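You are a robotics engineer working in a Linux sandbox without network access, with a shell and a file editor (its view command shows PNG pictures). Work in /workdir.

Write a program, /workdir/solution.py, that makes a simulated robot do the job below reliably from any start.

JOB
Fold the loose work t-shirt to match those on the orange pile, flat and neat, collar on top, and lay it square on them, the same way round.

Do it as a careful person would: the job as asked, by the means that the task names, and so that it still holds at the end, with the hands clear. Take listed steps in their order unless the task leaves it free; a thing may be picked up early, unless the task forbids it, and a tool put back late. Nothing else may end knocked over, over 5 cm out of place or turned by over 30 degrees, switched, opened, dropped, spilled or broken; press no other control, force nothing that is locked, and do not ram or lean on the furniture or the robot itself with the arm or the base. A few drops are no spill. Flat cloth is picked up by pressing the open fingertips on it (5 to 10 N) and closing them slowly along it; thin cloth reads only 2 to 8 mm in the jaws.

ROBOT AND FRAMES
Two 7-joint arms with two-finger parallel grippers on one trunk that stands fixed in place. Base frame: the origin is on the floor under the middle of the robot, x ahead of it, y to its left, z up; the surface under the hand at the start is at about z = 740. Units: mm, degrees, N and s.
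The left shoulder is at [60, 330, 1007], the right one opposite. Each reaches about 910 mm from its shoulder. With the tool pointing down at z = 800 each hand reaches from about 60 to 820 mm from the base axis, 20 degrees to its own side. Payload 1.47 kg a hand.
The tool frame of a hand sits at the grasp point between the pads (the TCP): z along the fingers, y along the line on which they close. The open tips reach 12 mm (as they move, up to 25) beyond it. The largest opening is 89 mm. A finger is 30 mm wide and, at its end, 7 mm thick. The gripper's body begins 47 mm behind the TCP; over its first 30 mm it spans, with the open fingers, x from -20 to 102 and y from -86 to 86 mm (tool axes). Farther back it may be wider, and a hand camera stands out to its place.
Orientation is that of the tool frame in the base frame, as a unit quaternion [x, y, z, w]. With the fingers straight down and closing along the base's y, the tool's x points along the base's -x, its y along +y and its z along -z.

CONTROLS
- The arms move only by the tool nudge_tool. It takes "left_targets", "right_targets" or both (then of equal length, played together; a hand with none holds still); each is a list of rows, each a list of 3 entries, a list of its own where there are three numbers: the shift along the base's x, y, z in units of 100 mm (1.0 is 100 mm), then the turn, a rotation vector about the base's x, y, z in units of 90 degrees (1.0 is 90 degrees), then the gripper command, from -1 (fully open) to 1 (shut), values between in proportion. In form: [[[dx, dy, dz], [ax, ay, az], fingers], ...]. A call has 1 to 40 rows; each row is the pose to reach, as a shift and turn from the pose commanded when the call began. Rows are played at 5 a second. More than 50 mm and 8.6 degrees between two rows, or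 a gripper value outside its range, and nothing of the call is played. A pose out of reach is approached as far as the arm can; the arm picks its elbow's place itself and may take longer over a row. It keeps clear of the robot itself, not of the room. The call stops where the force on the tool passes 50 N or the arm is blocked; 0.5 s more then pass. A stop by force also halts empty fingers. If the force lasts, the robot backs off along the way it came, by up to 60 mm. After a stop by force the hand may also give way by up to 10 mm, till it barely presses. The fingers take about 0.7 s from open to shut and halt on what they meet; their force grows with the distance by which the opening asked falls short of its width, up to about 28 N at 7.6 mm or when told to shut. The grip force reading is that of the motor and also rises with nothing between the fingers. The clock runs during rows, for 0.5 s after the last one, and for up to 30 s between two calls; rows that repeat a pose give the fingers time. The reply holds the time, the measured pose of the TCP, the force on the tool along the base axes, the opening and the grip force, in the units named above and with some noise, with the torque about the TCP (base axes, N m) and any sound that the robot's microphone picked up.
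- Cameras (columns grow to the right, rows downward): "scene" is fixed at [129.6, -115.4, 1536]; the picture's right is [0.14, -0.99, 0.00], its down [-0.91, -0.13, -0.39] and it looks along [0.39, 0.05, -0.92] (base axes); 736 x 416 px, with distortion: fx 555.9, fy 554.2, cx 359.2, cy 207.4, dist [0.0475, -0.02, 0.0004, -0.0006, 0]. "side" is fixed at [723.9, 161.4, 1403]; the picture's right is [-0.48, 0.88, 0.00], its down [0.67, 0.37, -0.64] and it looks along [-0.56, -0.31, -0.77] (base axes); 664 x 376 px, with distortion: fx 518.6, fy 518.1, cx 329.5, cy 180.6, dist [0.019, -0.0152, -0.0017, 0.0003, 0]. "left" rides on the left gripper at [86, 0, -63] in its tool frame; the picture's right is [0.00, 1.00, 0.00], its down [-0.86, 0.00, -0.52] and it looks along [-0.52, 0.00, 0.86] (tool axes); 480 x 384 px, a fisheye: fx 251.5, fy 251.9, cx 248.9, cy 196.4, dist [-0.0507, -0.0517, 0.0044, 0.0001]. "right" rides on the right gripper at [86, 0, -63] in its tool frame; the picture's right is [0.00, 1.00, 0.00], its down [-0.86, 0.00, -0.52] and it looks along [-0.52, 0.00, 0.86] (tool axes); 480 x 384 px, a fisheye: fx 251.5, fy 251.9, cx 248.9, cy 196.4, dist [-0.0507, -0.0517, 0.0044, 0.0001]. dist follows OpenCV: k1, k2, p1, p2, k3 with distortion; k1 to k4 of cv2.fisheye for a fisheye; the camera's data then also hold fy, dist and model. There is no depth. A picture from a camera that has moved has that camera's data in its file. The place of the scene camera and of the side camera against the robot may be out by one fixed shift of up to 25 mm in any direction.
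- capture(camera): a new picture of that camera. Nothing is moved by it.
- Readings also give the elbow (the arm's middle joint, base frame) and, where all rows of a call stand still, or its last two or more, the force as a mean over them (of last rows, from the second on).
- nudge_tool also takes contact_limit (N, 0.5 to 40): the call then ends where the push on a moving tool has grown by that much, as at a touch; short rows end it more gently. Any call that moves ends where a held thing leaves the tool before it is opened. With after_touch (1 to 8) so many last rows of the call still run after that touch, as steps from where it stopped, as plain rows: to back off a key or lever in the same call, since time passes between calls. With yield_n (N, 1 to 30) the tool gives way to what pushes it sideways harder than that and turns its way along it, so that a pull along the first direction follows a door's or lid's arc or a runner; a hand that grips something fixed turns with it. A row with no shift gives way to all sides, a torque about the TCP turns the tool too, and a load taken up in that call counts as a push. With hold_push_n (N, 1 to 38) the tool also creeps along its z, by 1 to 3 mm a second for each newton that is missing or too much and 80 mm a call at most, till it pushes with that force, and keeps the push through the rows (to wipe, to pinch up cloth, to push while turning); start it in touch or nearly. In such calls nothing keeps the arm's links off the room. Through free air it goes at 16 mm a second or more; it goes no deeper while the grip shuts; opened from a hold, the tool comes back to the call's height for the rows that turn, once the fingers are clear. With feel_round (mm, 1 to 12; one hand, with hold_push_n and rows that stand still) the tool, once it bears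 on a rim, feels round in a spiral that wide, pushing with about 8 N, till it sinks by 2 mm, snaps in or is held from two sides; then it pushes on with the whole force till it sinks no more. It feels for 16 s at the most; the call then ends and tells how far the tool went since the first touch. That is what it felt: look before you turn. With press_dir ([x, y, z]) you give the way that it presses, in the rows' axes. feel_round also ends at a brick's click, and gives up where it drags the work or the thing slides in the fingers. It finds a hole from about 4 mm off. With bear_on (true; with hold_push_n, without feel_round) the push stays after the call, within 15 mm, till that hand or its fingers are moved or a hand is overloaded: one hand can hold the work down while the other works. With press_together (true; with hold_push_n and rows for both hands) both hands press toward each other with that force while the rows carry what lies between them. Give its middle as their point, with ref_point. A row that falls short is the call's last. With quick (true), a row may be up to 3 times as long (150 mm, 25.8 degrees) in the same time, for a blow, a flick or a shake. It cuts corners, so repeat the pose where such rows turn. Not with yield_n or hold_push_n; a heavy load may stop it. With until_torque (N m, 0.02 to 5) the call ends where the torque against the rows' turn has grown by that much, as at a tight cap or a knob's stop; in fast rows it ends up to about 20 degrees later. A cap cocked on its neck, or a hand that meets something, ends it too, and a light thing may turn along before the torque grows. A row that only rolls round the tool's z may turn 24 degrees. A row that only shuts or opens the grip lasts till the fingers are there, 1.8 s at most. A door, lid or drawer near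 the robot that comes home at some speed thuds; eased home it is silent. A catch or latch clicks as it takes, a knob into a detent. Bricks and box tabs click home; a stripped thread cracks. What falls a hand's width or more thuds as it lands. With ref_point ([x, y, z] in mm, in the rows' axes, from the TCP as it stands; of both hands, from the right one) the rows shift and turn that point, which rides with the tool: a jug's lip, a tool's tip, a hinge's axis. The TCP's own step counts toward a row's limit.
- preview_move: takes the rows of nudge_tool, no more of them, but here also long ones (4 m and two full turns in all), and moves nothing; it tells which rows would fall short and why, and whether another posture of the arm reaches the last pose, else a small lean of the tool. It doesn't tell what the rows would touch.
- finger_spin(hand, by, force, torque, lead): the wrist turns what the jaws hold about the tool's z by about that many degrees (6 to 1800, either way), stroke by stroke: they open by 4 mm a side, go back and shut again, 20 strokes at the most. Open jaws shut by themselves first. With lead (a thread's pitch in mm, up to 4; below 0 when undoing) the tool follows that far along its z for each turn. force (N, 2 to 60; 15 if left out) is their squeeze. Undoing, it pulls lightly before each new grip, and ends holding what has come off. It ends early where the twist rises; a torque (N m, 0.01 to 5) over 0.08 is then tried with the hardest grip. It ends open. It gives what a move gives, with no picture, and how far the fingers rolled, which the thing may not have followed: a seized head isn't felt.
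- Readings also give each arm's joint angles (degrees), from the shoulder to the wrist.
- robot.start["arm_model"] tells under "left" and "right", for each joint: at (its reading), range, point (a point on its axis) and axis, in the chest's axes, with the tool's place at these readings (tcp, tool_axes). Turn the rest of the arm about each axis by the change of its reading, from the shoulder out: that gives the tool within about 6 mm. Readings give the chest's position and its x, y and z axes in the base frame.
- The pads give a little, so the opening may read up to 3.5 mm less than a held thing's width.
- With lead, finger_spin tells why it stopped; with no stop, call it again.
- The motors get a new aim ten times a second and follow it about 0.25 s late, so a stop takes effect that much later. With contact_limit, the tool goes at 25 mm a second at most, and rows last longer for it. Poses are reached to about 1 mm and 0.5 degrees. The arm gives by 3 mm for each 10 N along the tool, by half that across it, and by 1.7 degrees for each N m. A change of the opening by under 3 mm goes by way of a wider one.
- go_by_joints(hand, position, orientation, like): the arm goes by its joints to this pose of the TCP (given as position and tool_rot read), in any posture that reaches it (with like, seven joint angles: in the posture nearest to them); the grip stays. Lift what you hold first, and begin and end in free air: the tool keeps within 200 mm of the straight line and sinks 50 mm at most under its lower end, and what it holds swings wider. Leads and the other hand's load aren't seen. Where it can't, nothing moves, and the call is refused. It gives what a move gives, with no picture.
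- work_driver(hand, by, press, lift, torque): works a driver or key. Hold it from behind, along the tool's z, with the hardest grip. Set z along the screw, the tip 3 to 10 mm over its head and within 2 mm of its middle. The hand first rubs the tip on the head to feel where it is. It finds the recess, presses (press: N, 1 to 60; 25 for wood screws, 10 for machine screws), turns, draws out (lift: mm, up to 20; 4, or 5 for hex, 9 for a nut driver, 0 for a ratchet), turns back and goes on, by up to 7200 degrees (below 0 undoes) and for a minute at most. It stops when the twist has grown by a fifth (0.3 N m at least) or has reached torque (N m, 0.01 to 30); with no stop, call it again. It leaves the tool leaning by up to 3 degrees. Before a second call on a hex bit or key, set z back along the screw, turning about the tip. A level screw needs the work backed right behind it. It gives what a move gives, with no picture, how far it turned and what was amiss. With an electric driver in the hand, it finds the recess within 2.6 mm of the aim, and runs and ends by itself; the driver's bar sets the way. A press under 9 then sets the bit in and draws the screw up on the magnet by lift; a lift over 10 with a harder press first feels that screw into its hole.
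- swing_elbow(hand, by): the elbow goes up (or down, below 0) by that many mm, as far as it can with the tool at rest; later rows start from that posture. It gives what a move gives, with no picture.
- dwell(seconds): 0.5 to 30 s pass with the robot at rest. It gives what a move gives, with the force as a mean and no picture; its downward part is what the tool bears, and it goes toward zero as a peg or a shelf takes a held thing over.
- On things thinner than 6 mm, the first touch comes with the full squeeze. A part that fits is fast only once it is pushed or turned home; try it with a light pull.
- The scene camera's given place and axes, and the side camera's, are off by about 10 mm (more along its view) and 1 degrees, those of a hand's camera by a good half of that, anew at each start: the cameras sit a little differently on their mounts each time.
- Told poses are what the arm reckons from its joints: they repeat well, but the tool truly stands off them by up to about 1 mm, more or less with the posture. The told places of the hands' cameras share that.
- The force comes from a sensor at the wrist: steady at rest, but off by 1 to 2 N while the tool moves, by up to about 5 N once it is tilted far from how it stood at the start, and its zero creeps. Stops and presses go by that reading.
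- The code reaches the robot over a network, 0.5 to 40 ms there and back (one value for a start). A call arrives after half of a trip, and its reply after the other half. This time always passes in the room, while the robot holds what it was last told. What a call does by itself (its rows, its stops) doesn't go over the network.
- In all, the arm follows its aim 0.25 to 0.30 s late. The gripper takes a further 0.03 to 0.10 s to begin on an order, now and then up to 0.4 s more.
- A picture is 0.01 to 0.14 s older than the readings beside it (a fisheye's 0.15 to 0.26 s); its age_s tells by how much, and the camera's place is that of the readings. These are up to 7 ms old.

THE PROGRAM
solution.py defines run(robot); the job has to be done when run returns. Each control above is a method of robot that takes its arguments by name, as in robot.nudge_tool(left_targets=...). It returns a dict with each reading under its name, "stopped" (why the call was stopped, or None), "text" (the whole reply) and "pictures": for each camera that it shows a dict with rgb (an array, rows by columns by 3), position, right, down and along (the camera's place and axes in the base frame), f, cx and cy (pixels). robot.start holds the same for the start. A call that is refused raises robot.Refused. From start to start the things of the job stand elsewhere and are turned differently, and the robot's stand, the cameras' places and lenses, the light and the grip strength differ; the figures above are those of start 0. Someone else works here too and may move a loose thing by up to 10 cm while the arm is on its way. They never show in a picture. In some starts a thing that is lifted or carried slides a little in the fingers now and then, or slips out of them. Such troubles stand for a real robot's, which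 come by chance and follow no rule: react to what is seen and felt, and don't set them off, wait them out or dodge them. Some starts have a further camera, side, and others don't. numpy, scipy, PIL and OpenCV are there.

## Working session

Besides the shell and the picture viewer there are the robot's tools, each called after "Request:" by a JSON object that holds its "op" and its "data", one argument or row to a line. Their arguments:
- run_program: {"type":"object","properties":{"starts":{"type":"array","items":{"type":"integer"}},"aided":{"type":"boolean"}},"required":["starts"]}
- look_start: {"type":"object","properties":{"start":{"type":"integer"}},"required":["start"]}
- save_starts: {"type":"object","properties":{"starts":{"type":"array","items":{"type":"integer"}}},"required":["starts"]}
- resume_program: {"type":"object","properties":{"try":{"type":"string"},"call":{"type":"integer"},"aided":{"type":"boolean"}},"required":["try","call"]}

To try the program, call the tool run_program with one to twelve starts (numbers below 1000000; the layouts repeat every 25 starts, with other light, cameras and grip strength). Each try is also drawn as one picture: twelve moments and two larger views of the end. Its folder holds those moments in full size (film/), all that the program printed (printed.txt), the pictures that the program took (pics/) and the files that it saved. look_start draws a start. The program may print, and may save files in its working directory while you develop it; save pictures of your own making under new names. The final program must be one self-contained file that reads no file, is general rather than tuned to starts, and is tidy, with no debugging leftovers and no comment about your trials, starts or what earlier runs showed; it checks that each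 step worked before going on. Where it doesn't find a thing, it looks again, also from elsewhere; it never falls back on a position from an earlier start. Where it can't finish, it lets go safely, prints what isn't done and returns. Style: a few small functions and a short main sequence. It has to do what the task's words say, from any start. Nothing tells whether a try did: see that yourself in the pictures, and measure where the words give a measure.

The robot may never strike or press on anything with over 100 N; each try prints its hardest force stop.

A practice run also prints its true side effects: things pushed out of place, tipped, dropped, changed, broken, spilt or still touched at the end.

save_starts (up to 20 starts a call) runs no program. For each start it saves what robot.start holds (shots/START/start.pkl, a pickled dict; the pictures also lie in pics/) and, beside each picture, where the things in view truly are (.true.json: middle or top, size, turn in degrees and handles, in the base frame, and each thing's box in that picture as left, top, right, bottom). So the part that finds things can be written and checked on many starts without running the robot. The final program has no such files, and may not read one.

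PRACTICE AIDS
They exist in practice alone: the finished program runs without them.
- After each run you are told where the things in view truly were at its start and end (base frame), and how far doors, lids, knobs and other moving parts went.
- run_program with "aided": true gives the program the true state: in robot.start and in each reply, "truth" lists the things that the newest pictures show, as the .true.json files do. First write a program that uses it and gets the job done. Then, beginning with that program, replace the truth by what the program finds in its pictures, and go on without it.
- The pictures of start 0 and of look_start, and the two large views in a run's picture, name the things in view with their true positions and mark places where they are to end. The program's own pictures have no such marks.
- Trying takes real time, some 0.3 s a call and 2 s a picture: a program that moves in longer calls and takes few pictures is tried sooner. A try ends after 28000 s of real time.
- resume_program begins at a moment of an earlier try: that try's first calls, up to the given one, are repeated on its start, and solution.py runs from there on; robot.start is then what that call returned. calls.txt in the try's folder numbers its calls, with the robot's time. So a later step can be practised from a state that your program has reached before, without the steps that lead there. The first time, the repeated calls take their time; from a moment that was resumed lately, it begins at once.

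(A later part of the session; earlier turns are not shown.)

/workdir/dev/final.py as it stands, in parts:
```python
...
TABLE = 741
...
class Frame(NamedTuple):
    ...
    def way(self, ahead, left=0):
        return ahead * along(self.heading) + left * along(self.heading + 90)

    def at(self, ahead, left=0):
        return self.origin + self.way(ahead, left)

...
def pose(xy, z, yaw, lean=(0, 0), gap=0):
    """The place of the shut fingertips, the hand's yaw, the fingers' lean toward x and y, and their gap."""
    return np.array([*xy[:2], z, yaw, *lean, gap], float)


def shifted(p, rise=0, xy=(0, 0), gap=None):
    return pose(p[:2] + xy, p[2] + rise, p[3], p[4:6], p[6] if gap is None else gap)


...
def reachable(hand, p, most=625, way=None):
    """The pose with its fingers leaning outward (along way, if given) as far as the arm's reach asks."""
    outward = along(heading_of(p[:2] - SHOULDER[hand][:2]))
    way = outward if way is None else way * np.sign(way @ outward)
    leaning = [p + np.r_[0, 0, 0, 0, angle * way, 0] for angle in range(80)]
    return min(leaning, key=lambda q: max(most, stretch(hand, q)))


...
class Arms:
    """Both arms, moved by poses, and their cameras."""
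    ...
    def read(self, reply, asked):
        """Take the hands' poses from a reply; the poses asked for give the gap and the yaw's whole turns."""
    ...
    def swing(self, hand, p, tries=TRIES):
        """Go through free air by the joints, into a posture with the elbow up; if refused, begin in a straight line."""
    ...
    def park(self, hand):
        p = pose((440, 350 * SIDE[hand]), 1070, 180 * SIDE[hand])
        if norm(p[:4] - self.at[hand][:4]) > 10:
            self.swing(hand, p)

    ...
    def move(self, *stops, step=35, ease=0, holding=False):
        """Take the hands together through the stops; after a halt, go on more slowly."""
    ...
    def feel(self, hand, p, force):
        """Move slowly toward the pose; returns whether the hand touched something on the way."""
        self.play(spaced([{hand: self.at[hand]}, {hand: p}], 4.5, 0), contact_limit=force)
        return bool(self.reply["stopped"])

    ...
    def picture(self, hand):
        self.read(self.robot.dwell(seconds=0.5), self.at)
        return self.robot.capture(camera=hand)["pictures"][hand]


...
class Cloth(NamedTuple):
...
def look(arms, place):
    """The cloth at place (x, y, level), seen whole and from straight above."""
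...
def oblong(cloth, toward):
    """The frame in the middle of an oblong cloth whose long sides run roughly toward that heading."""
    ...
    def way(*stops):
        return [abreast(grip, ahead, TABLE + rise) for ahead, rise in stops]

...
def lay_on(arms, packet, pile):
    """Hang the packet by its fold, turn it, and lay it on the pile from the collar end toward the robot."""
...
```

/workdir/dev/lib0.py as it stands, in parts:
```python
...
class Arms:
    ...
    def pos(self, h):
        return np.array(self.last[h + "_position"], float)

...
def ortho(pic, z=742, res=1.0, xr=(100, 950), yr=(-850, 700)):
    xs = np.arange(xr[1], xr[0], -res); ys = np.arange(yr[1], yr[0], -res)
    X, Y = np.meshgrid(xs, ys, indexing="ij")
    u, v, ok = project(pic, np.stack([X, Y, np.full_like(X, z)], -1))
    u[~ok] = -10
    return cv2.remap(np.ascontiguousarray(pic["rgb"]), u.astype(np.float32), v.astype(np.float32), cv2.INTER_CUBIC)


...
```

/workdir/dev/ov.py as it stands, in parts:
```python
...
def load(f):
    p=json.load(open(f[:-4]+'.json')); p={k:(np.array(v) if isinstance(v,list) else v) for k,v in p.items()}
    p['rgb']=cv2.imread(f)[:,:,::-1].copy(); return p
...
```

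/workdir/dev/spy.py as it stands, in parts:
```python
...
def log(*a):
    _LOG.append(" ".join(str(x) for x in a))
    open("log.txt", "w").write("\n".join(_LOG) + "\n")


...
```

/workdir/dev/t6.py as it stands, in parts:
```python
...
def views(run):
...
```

View /workdir/dev/m.png

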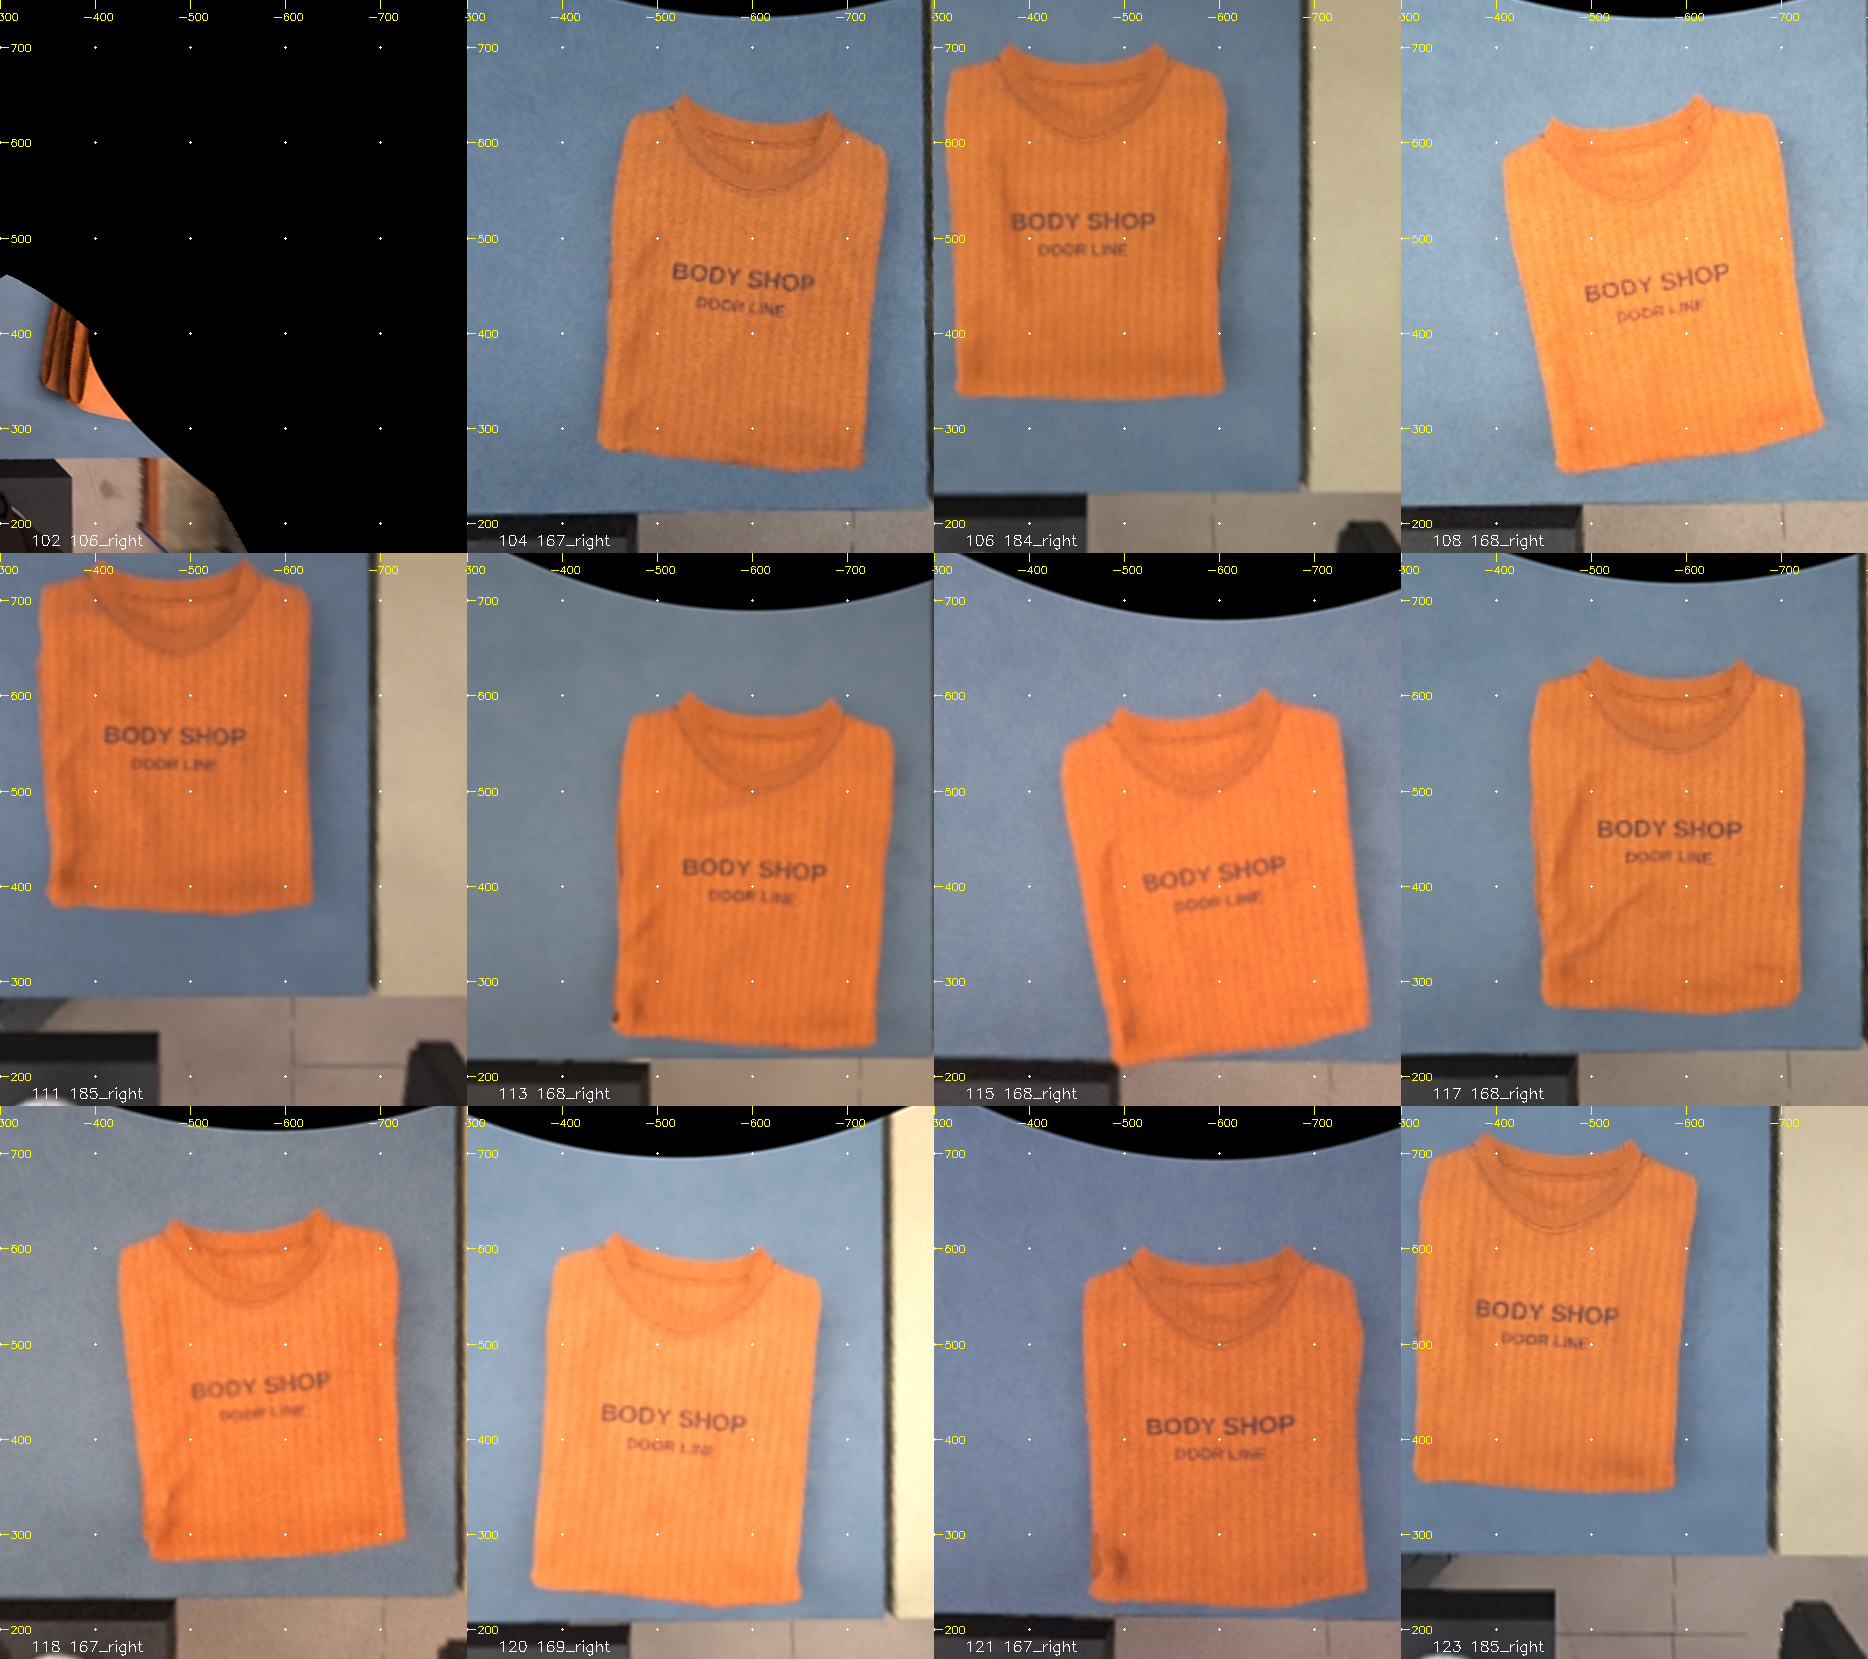

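```bash
cd /workdir; cat > dev/t9.py <<'E'
import sys; sys.path.insert(0,'dev')
from t6 import *
from lib0 import ortho
from ov import grid
# t9.py RUN starts... : strip, packet, and stack in plan view with raised contrast
rows=[]
for s in sys.argv[2:]:
    V=[v for v in views(sys.argv[1]) if v[0].endswith('start'+s)]
    lf=[v[1] for v in V if v[2]=='left' and v[3]=='look/view_from']
    rt=[v[1] for v in V if v[2]=='right' and v[3].endswith('look/view_from')]
    def P(f,z,xr,yr):
        im=ortho(load(f),z,1.1,xr,yr); g=np.log(im[...,1]+1.0); m=(im[...,0].astype(int)-im[...,2])>60
        g=cv2.GaussianBlur(g,(0,0),1.5); g=(g-np.median(g[m]))*450+150
        return np.uint8(np.clip(g,0,255))*m
    row=np.hstack([P(lf[-2],748,(240,640),(-270,500)),P(lf[-1],755,(240,640),(-50,370)),P(rt[-2],813,(0,0) if 0 else (lambda c:(c-200,c+200))(int(load(rt[-2])['position'][0])),(lambda c:(c-180,c+180))(int(load(rt[-2])['position'][1])))])
    row=np.ascontiguousarray(np.uint8(row)); cv2.putText(row,s,(5,20),0,0.7,255,2); rows.append(row)
cv2.imwrite('dev/m.png',np.vstack(rows))
E
python3 dev/t9.py 033 113 117 118 121 123
```

```text
(no output)
```

View /workdir/dev/m.png

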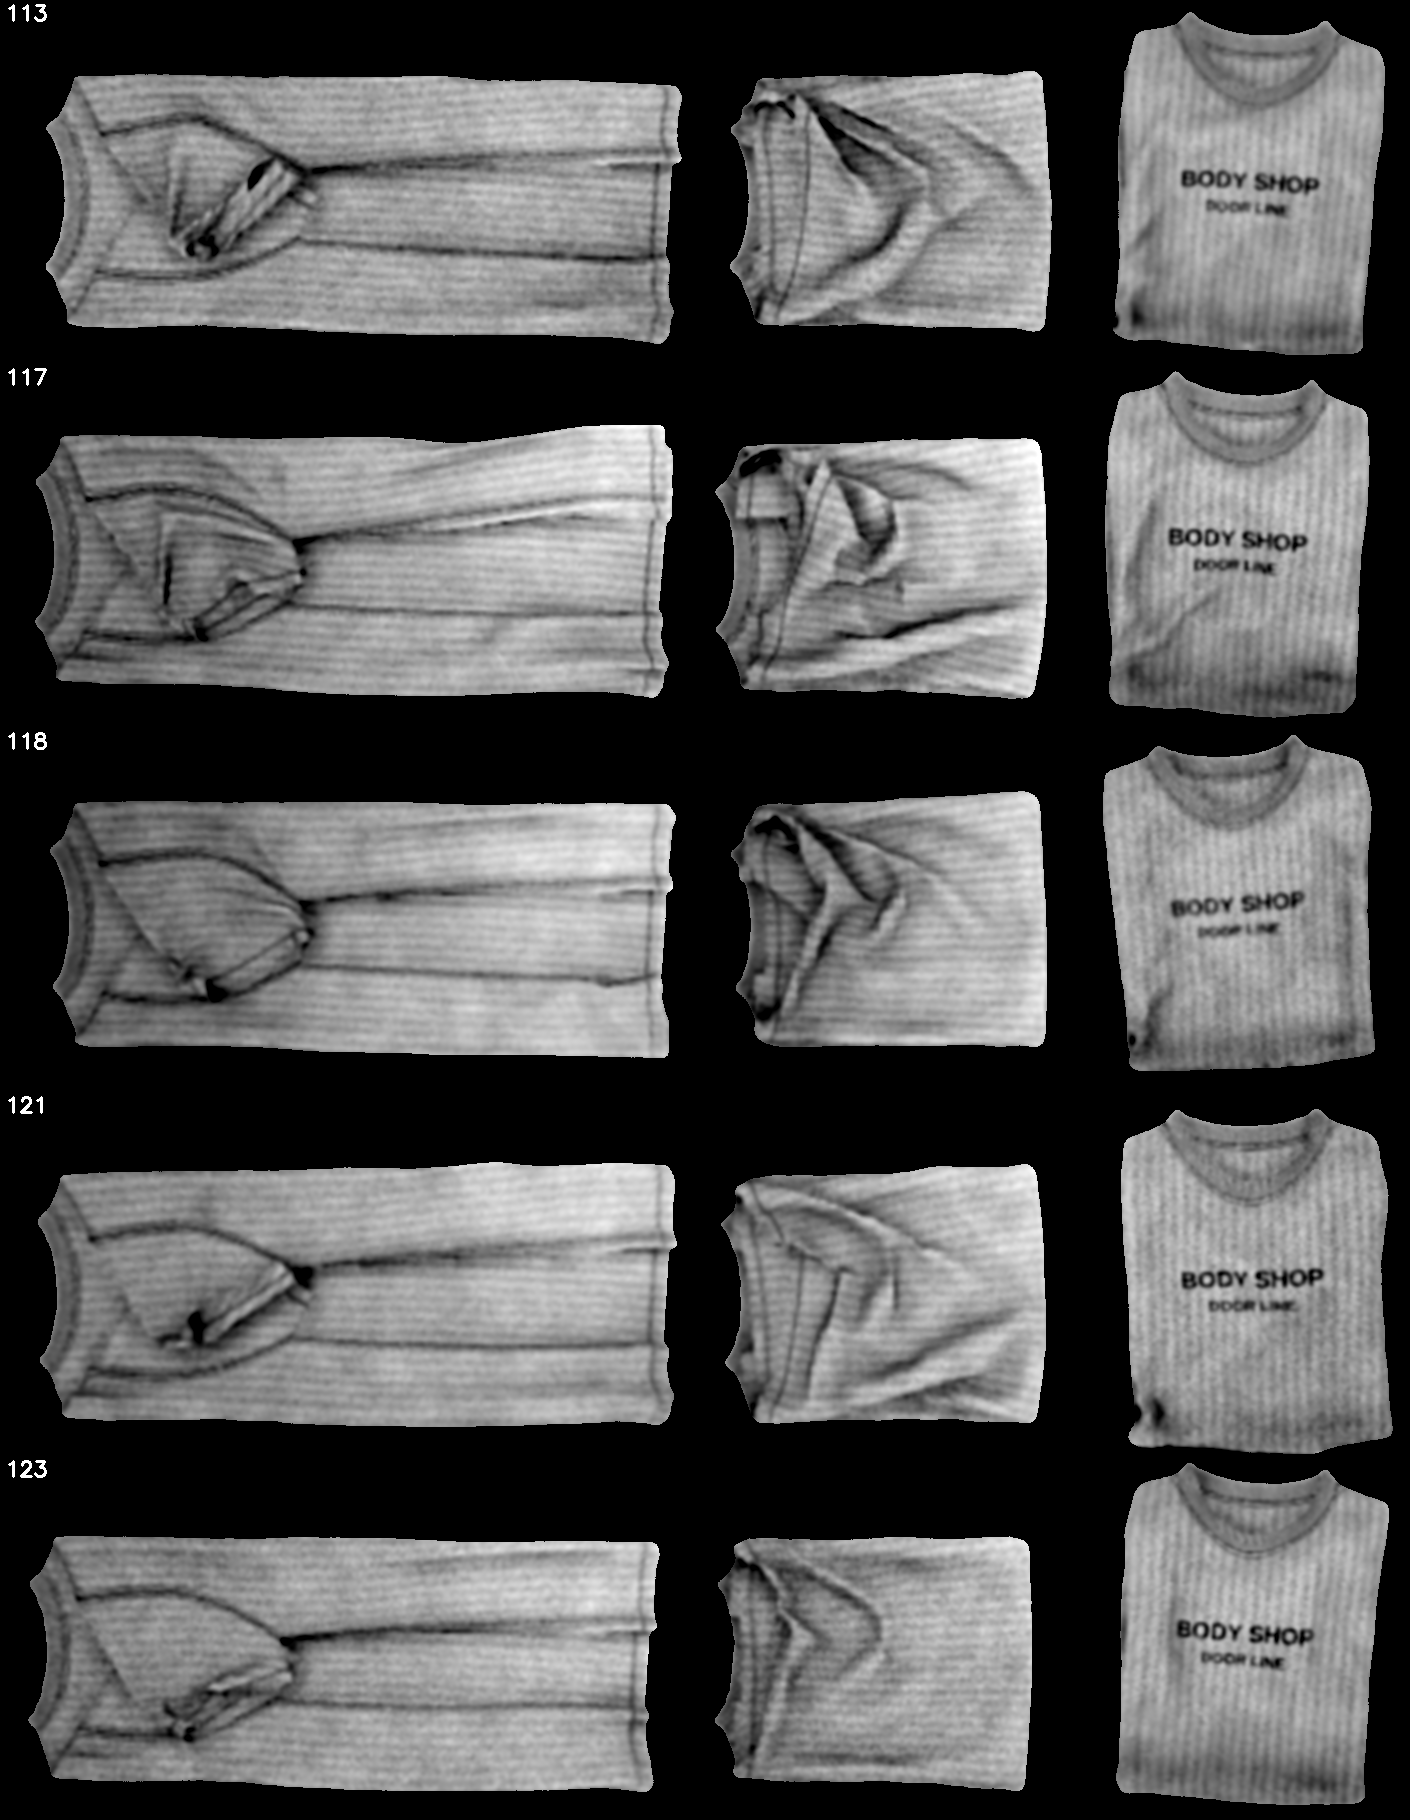

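```bash
cd /workdir; cp dev/final.py dev/final_a.py; grep -E "GOT (calibrate|look|slide)" runs/033_start121/log.txt | cut -c1-120; grep -n "lay_on/grip_end t" runs/033_start121/log.txt | cut -c1-60; cat > dev/x0.py <<'E'

def setup(robot):
    arms = Arms(robot)
    arms.mount = {"right": np.array(MOUNT[0]), "left": np.array(MOUNT[1])}
    arms.at["left"][3] += 360 * (arms.at["left"][3] < 0)
    arms.at["right"][3] -= 360 * (arms.at["right"][3] > 0)
    packet = look(arms, np.array(PACKET))
    pile = look(arms, np.array(PILE))
    return arms, packet, pile


def profile(arms, goal):
    arms.park("left")
    arms.swing("right", pose(goal.at(0, 330), TABLE + 100, goal.heading + 90, goal.way(0, -62)))
    arms.picture("right")
E
```

```text
GOT calibrate [ 1.4 -3.   9.4  0.5 -0.3 -1. ]
GOT calibrate [ 2.7 -1.6  4.1 -0.  -0.3  0.6]
GOT look cloth at [442.  46. 744.] frame [458.5, 39.8, -80.3, 753.1, 336.2]
GOT look cloth at [521. 107. 744.] frame [468.6, 95.8, -98.6, 720.7, 409.9]
GOT look cloth at [ 416.  -595.   798.6] frame [414.7, -596.2, 1.1, 349.9, 271.6]
GOT look cloth at [416. 106. 748.] frame [416.0, 106.5, -90.4, 694.2, 276.9]
GOT look cloth at [417. 166. 755.] frame [415.8, 165.7, -89.0, 349.3, 270.4]
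GOT look cloth at [ 416.  -594.   798.6] frame [414.8, -595.3, 1.1, 349.9, 270.3]
GOT look cloth at [ 408.  -315.   798.6] frame [406.2, -315.9, 2.7, 351.4, 270.0]
GOT slide cloth at [ 408.  -315.   798.6] frame [406.2, -315.9, 2.7, 351.4, 270.0]
GOT look cloth at [ 403.  -322.   813.6] frame [402.6, -321.5, 2.7, 372.8, 275.9]
GOT look cloth at [ 418.  -601.   813.6] frame [417.4, -599.6, 2.1, 369.5, 276.7]
GOT slide cloth at [ 418.  -601.   813.6] frame [417.4, -599.6, 2.1, 369.5, 276.7]
175:#112 go_by lay_on/grip_end t=223.9 wall=1935   | l p=[63
176:#113 go_by lay_on/grip_end t=226.6 wall=1939   | l p=[63
```

```bash
cd /workdir; cat > dev/x1.py <<'E'
MOUNT = [[1.4, -3, 9.4, 0.5, -0.3, -1], [2.7, -1.6, 4.1, 0, -0.3, 0.6]]
PACKET, PILE = [417, 166, 755.], [408, -315, 798.6]


def _run(robot):
    arms, packet, pile = setup(robot)
    goal, top = oblong(pile, 0), pile.view.level
    look(arms, lay_on(arms, packet, pile))
    profile(arms, goal)
    arms.swing("right", pose(goal.at(-140), top + 150, goal.heading - 90))
    for aside in (0, 45, -45, 90, -90, 120):
        p = reachable("right", pose(goal.at(-135, aside), top + 60, goal.heading - 90, gap=36))
        arms.move({"right": p})
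        arms.feel("right", shifted(p, -65), 6)
        arms.move({"right": p})
        arms.picture("right")
    look(arms, np.r_[goal.origin, top + 15])
    profile(arms, goal)
E
cat dev/final.py dev/spy.py dev/x0.py dev/x1.py > solution.py; cat > dev/xs.sh <<'E'
d=$(ls -d runs/* | tail -1); echo $d
python3 - $d <<'P'
import sys,ast,numpy as np,re
L=open(sys.argv[1]+'/log.txt').read().split('\n'); p=None
for l in L:
    if l.startswith('TRUTH') and 'folded' in l:
        q=ast.literal_eval(l[l.index('{'):])
        if q['centre'][2]>780: p=q
P=np.array(p['centre'][:2]); a=np.radians(p['yaw']+90); f=np.array([np.cos(a),np.sin(a)]); lft=np.array([-f[1],f[0]])
F=lambda c:'(%4d %4d %3d)'%((np.array(c[:2])-P)@f,(np.array(c[:2])-P)@lft,c[2]-799)
for l in L:
    if l.startswith('TRUTH') and 'loose' in l:
        t=ast.literal_eval(l[l.index('{'):])
        if t['centre'][2]>800: print(l[6:l.index('{')][:22].ljust(22),'mean',t['centre'][2]-799,'top',t['top_z']-799,'neck',F(t['neck']),*map(F,sorted(t['corners'])))
    elif 'STOP' in l or 'SHORT' in l or 'RAISED' in l or l.startswith('GOT look') or 'Error' in l or ('nudge' in l and 'lay_on' in l): print('   ',re.sub(r'STOP[^|]*','STOP ',re.sub(r'q=\[[^]]*\]','',l))[:230])
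P
E
```

```text
(no output)
```

Request:
{"op": "resume_program", "data": {
  "try": "033_start121",
  "call": 111,
  "aided": true
}}

```text
start 121: the program ran to its end; ended at 330 s after 67 calls; force stops 0; side effects: crew pile was pushed out of place; picture: runs/035_start121/film.png
truly, at the start (base frame, mm): loose work t-shirt middle [436.0, 57.0, 744.0], its own corners (two of the hem, then the upper outer ends) [[427.0, 371.0, 747.0], [637.0, -77.0, 746.0], [550.0, -314.0, 741.0], [481.0, 407.0, 741.0]], the middle of its top edge [646.0, 59.0, 742.0], 64% lying open
truly, at the end (base frame, mm): loose work t-shirt middle [387.0, -321.0, 812.0], its own corners (two of the hem, then the upper outer ends) [[533.0, -241.0, 808.0], [540.0, -386.0, 806.0], [461.0, -273.0, 810.0], [446.0, -379.0, 820.0]], the middle of its top edge [575.0, -310.0, 800.0], 29% lying open; folded orange t-shirt middle [408.0, -316.0, 789.0], turned -88.0 degrees; folded orange t-shirt middle [417.0, -315.0, 769.0], turned -87.0 degrees; folded orange t-shirt middle [422.0, -317.0, 749.0], turned -88.0 degrees
```

```bash
cd /workdir; sh dev/xs.sh; cat > dev/xv.py <<'E'
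import sys,glob; sys.path.insert(0,'dev')
from ov import *
# xv.py RUN:index(top view):index(profile) ...
cols=[]
for a in sys.argv[1:]:
    r,i,j=a.split(':'); fs=sorted(glob.glob(f'runs/{int(r):03d}_*/pics/*_right.png')); p=load(fs[int(i)]); c=p['position']
    im=ortho(p,813,0.75,(int(c[0])-215,int(c[0])+215),(int(c[1])-235,int(c[1])+235)); g=np.log(im[...,1]+1.0); m=(im[...,0].astype(int)-im[...,2])>60
    g=cv2.GaussianBlur(g,(0,0),1.5); g=np.uint8(np.clip((g-np.median(g[m]))*450+150,0,255)*m)
    s=cv2.imread(fs[int(j)])[10:170,90:410]; s=cv2.resize(s,(g.shape[1],g.shape[1]//2),interpolation=cv2.INTER_CUBIC)
    col=np.vstack([cv2.cvtColor(g,cv2.COLOR_GRAY2BGR),s]); cv2.putText(col,a,(5,20),0,0.7,(255,255,255),2); cols.append(col)
cv2.imwrite('dev/m.png',np.hstack(cols))
E
python3 dev/xv.py 35:-10:-9 35:-2:-1
```

```text
runs/035_start121
    GOT look cloth at [417. 166. 755.] frame [416.5, 165.5, -89.0, 349.5, 270.3]
    GOT look cloth at [ 408.  -315.   798.6] frame [406.4, -315.7, 2.8, 351.0, 270.1]
    #11 nudge _run/lay_on/grip_end/pinch t=235.9 wall=1126   | l p=[505, 6, 864] F=[-0.2, 0.3, 0.0] w=48.3 g=0.1  | r p=[334, 3, 864] F=[-0.2, -0.1, 0.3] w=48.1 g=0.0 
    #16 nudge _run/lay_on/grip_end/pinch t=240.3 wall=1151   | l p=[506, 5, 773] F=[-0.4, 0.4, 0.4] w=48.7 g=0.7  | r p=[333, 4, 774] F=[-0.1, -0.1, 0.3] w=48.1 g=0.1 
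    #17 nudge _run/lay_on/grip_end/pinch t=245.2 wall=1259   | l p=[507, 5, 775] F=[0.1, 0.8, 9.2] w=8.4 g=27.7  | r p=[335, 7, 775] F=[-0.2, 0.9, 8.9] w=8.4 g=27.8 
    #18 nudge _run/lay_on t=248.7 wall=1319   | l p=[502, 65, 1205] F=[-0.1, 0.1, -0.5] w=8.0 g=26.9  | r p=[331, 56, 1204] F=[0.4, 0.1, -1.0] w=8.0 g=26.4 
    #19 nudge _run/lay_on t=254.4 wall=1408   | l p=[576, -219, 1177] F=[-0.2, -0.2, -0.1] w=7.1 g=25.3  | r p=[586, -394, 1178] F=[-0.1, 0.9, -0.5] w=7.6 g=25.3 
    #20 nudge _run/lay_on t=258.6 wall=1481   | l p=[254, -235, 850] F=[0.4, -0.3, 1.0] w=7.1 g=24.8  | r p=[262, -410, 850] F=[1.2, 0.8, 0.3] w=7.6 g=24.9 
    #21 nudge _run/lay_on t=259.6 wall=1495   | l p=[245, -235, 849] F=[-0.3, 0.6, 0.2] w=31.9 g=0.0  | r p=[253, -410, 850] F=[0.2, 0.1, -0.2] w=32.3 g=0.1 
    #22 nudge _run/lay_on t=261.7 wall=1513   | l p=[245, -235, 919] F=[-0.2, 0.5, 0.2] w=32.3 g=0.0  | r p=[254, -410, 919] F=[0.0, 0.0, -0.2] w=32.3 g=0.1 
    #23 nudge _run/lay_on t=263.1 wall=1514   | l p=[284, -234, 1049] F=[-0.4, 0.1, 0.4] w=88.8 g=0.1  | r p=[292, -409, 1050] F=[0.0, -0.2, -0.5] w=88.8 g=0.1 
_run/look/view_from    mean 14.0 top 44.0 neck ( 167    0   1) (-166  127  33) (-172 -141  14) ( 150  136   7) ( 154 -135   4)
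    GOT look cloth at [ 405.  -321.   813.6] frame [404.3, -321.0, 3.3, 375.1, 278.7]
_run/profile           mean 14.0 top 44.0 neck ( 167    0   1) (-166  127  33) (-172 -141  14) ( 150  136   7) ( 154 -135   4)
    #33 nudge _run t=284.8 wall=1566 STOP | l p=[440, 350, 1095] F=[-0.4, 0.3, 0.4] w=88.8 g=0.1  | r p=[272, -322, 828] F=[-0.3, -0.3, 2.7] w=35.9 g=0.0 
_run                   mean 14.0 top 43.0 neck ( 167    0   1) (-167  127  33) (-172 -141  14) ( 150  136   7) ( 154 -135   4)
    #38 nudge _run t=291.3 wall=1611 STOP | l p=[440, 350, 1095] F=[-0.5, 0.2, 0.2] w=88.8 g=0.1  | r p=[271, -278, 833] F=[0.5, 0.3, 2.7] w=35.9 g=0.1 
_run                   mean 14.0 top 43.0 neck ( 167    0   1) (-168  126  33) (-172 -141  14) ( 150  136   7) ( 154 -135   4)
    #43 nudge _run t=297.9 wall=1654 STOP | l p=[440, 350, 1095] F=[-0.4, 0.2, 0.1] w=88.8 g=0.1  | r p=[275, -368, 832] F=[0.3, 0.3, 2.5] w=35.9 g=0.1 
_run                   mean 14.0 top 43.0 neck ( 167    0   1) (-168  126  32) (-171 -142  14) ( 150  136   7) ( 154 -135   4)
    #48 nudge _run t=304.6 wall=1701 STOP | l p=[440, 350, 1095] F=[-0.3, 0.3, 0.1] w=88.8 g=0.1  | r p=[268, -232, 834] F=[-0.2, -0.8, 3.4] w=35.9 g=0.0 
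_run                   mean 14.0 top 42.0 neck ( 167    0   1) (-171  128  26) (-171 -142  14) ( 150  136   7) ( 154 -135   4)
    #53 nudge _run t=311.8 wall=1740 STOP | l p=[440, 350, 1095] F=[-0.3, 0.7, 0.1] w=88.8 g=0.0  | r p=[276, -413, 835] F=[0.7, 0.2, 3.4] w=35.9 g=0.4 
_run                   mean 13.0 top 42.0 neck ( 167    0   1) (-171  128  26) (-172 -142  12) ( 150  136   7) ( 154 -135   4)
    #58 nudge _run t=318.9 wall=1783 STOP | l p=[440, 350, 1095] F=[-0.3, 0.2, 0.3] w=88.8 g=0.0  | r p=[267, -202, 833] F=[-0.4, -0.7, 3.1] w=35.9 g=0.7 
_run                   mean 13.0 top 42.0 neck ( 167    0   1) (-173  131  21) (-172 -142  12) ( 150  136   7) ( 154 -135   4)
_run/look/view_from    mean 13.0 top 42.0 neck ( 167    0   1) (-173  131  21) (-172 -142  12) ( 150  136   7) ( 154 -135   4)
    GOT look cloth at [ 403.  -321.   813.6] frame [403.5, -320.9, 3.1, 376.3, 279.4]
_run/profile           mean 13.0 top 42.0 neck ( 167    0   1) (-173  131  21) (-172 -142  12) ( 150  136   7) ( 154 -135   4)
```

View /workdir/dev/m.png

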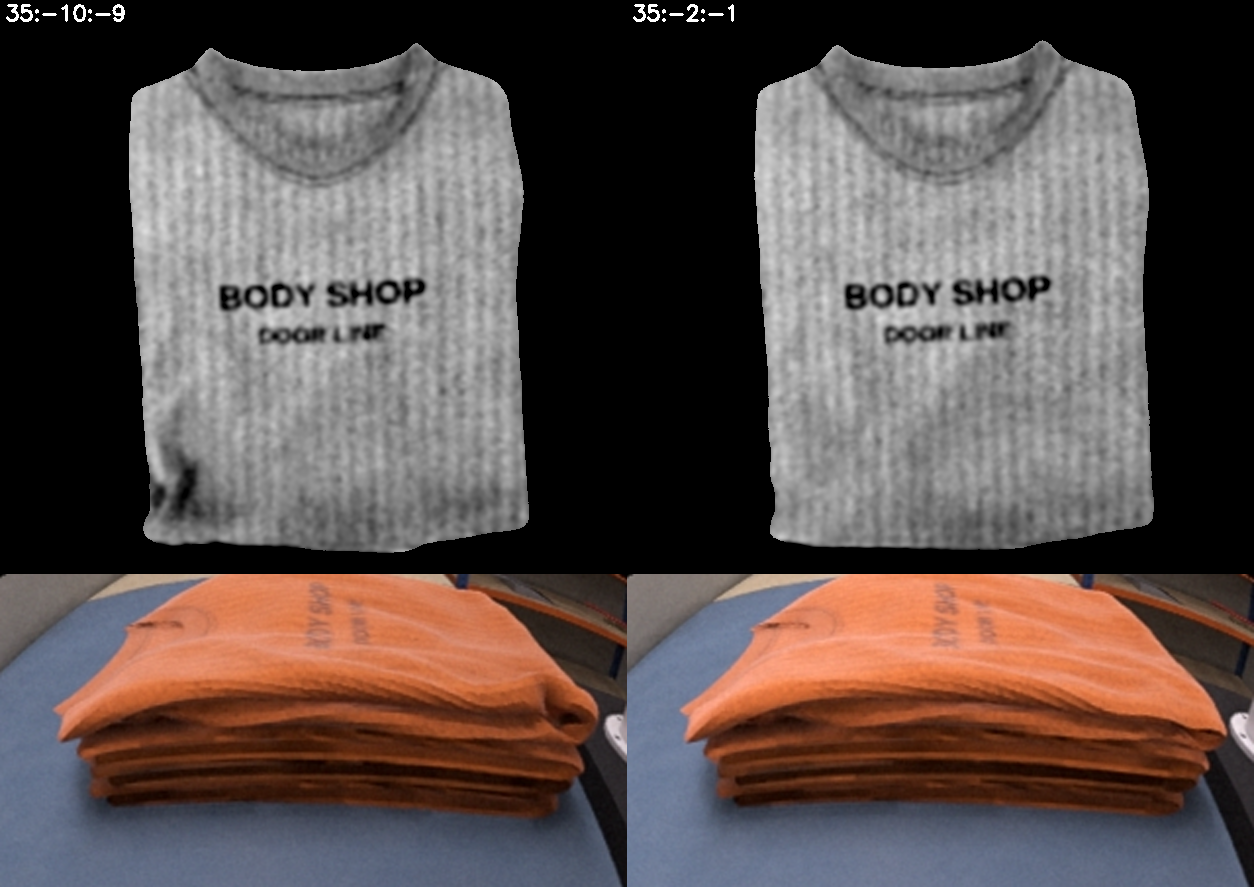

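```bash
cd /workdir; ls runs | tail -3; diff dev/final.py dev/final_a.py && echo same; sed -n '/^def lay_on/,$p' dev/final.py
```

```text
033_start123
034_start102
035_start121
same
def lay_on(arms, packet, pile):
    """Hang the packet by its fold, turn it, and lay it on the pile from the collar end toward the robot."""
    goal = oblong(pile, 0)
    if not is_oblong(packet, goal.length, goal.width):
        raise Trouble("the packet has come undone")
    grip = grip_end(arms, packet, inset=52, bite=38, gap=48, lean=9, force=8, sweep=0, least=5.8)
    goal, top, hang = goal._replace(width=grip.width), pile.view.level, grip.length - 15
    arms.move(*(abreast(grip, ahead, TABLE + rise) for ahead, rise in ((0, 70), (-25, 200), (-50, 330), (-50, 445))),
              ease=1, holding=True)

    def carried(part):
        origin = grip.at(-50) + (goal.at(190) - grip.at(-50)) * (part, part ** 2)
        heading = grip.heading + (goal.heading - grip.heading) * min(1, 1.25 * part)
        z = np.interp(part, (0, 1), (TABLE + 445, top + hang + 25))
        return abreast(Frame(origin, heading, 0, grip.width), 0, z, 35 * part)

    arms.move(*map(carried, np.linspace(0.1, 1, 10)), ease=3, holding=True)
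    end = 26 - grip.length / 2
    way = (190, hang - 8, 35), (135, hang - 33, 35), (end + 175, 200, 20), (end + 70, 100, 5), (end + 25, 52, 0), (end, 26, 0)
    arms.move(*(abreast(goal, ahead, top + rise, lean) for ahead, rise, lean in way), step=30, ease=1)
    arms.let_go(32, goal.way(-9))
    return pile.place() + (0, 0, 15)


# ---------------------------------------------------------------- the job

def work(arms, cloth, step, argument, is_done):
    """Do a step and look at the cloth, till it shows the step done; returns it as it then lies."""
    why = "it does not lie as it should"
    for _ in range(TRIES):
        try:
            place = step(arms, cloth, argument)
        except Missed as miss:
            arms.go_back()
            place, why = cloth.place(), miss
        cloth = look(arms, place)
        if is_done(cloth):
            return cloth
    raise Trouble(f"{step.__name__.replace('_', ' ')}: {why}")


def fold_shirt(arms):
    """Returns the folded shirt and the pile."""
    shirt, pile = find_both(arms)
    for hand in ("right", "left"):
        calibrate(arms, hand, shirt.place())
    shirt = work(arms, look(arms, shirt.place()), turn_over, pile.outline[:, 1].max(), lies_open)
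    pile = measure_pile(arms, pile.place())
    size = oblong(pile, 0)
    strip = work(arms, shirt, fold_side, size.width + 6, lambda cloth: is_oblong(cloth, SHIRT_LENGTH + 20, size.width))
    packet = work(arms, strip, fold_up, size.length - 3, lambda cloth: is_oblong(cloth, size.length, size.width))
    return packet, look(arms, pile.place())


def stack(arms, packet, pile):
    """Bring the pile near, lay the packet on it, and put the pile back whatever comes of that."""
    home = oblong(pile, 0).origin
    pile = slide(arms, pile, within_reach(pile, packet))
    frame = oblong(pile, 0)
    try:
        pile = work(arms, packet, lay_on, pile, lambda cloth: norm(frame.local(cloth.place()[:2])) < 80)
    except (Trouble, arms.robot.Refused):
        arms.go_back()
        slide(arms, look(arms, pile.place()), home)
        raise
    overhang = max(abs(frame.local(pile.outline)).max(axis=1) - (frame.length / 2, frame.width / 2))
    slide(arms, pile, home)
    if overhang > 30:
        raise Trouble(f"the shirt lies on the pile, but stands out by {overhang:.0f} mm")


def run(robot):
    arms = Arms(robot)
    try:
        stack(arms, *fold_shirt(arms))
        print("Done: the shirt lies folded on the pile.")
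    except Exception as why:
        print("Not done: the shirt does not lie folded and square on the pile;", why)
        with suppress(Trouble, robot.Refused):
            arms.go_back()
```

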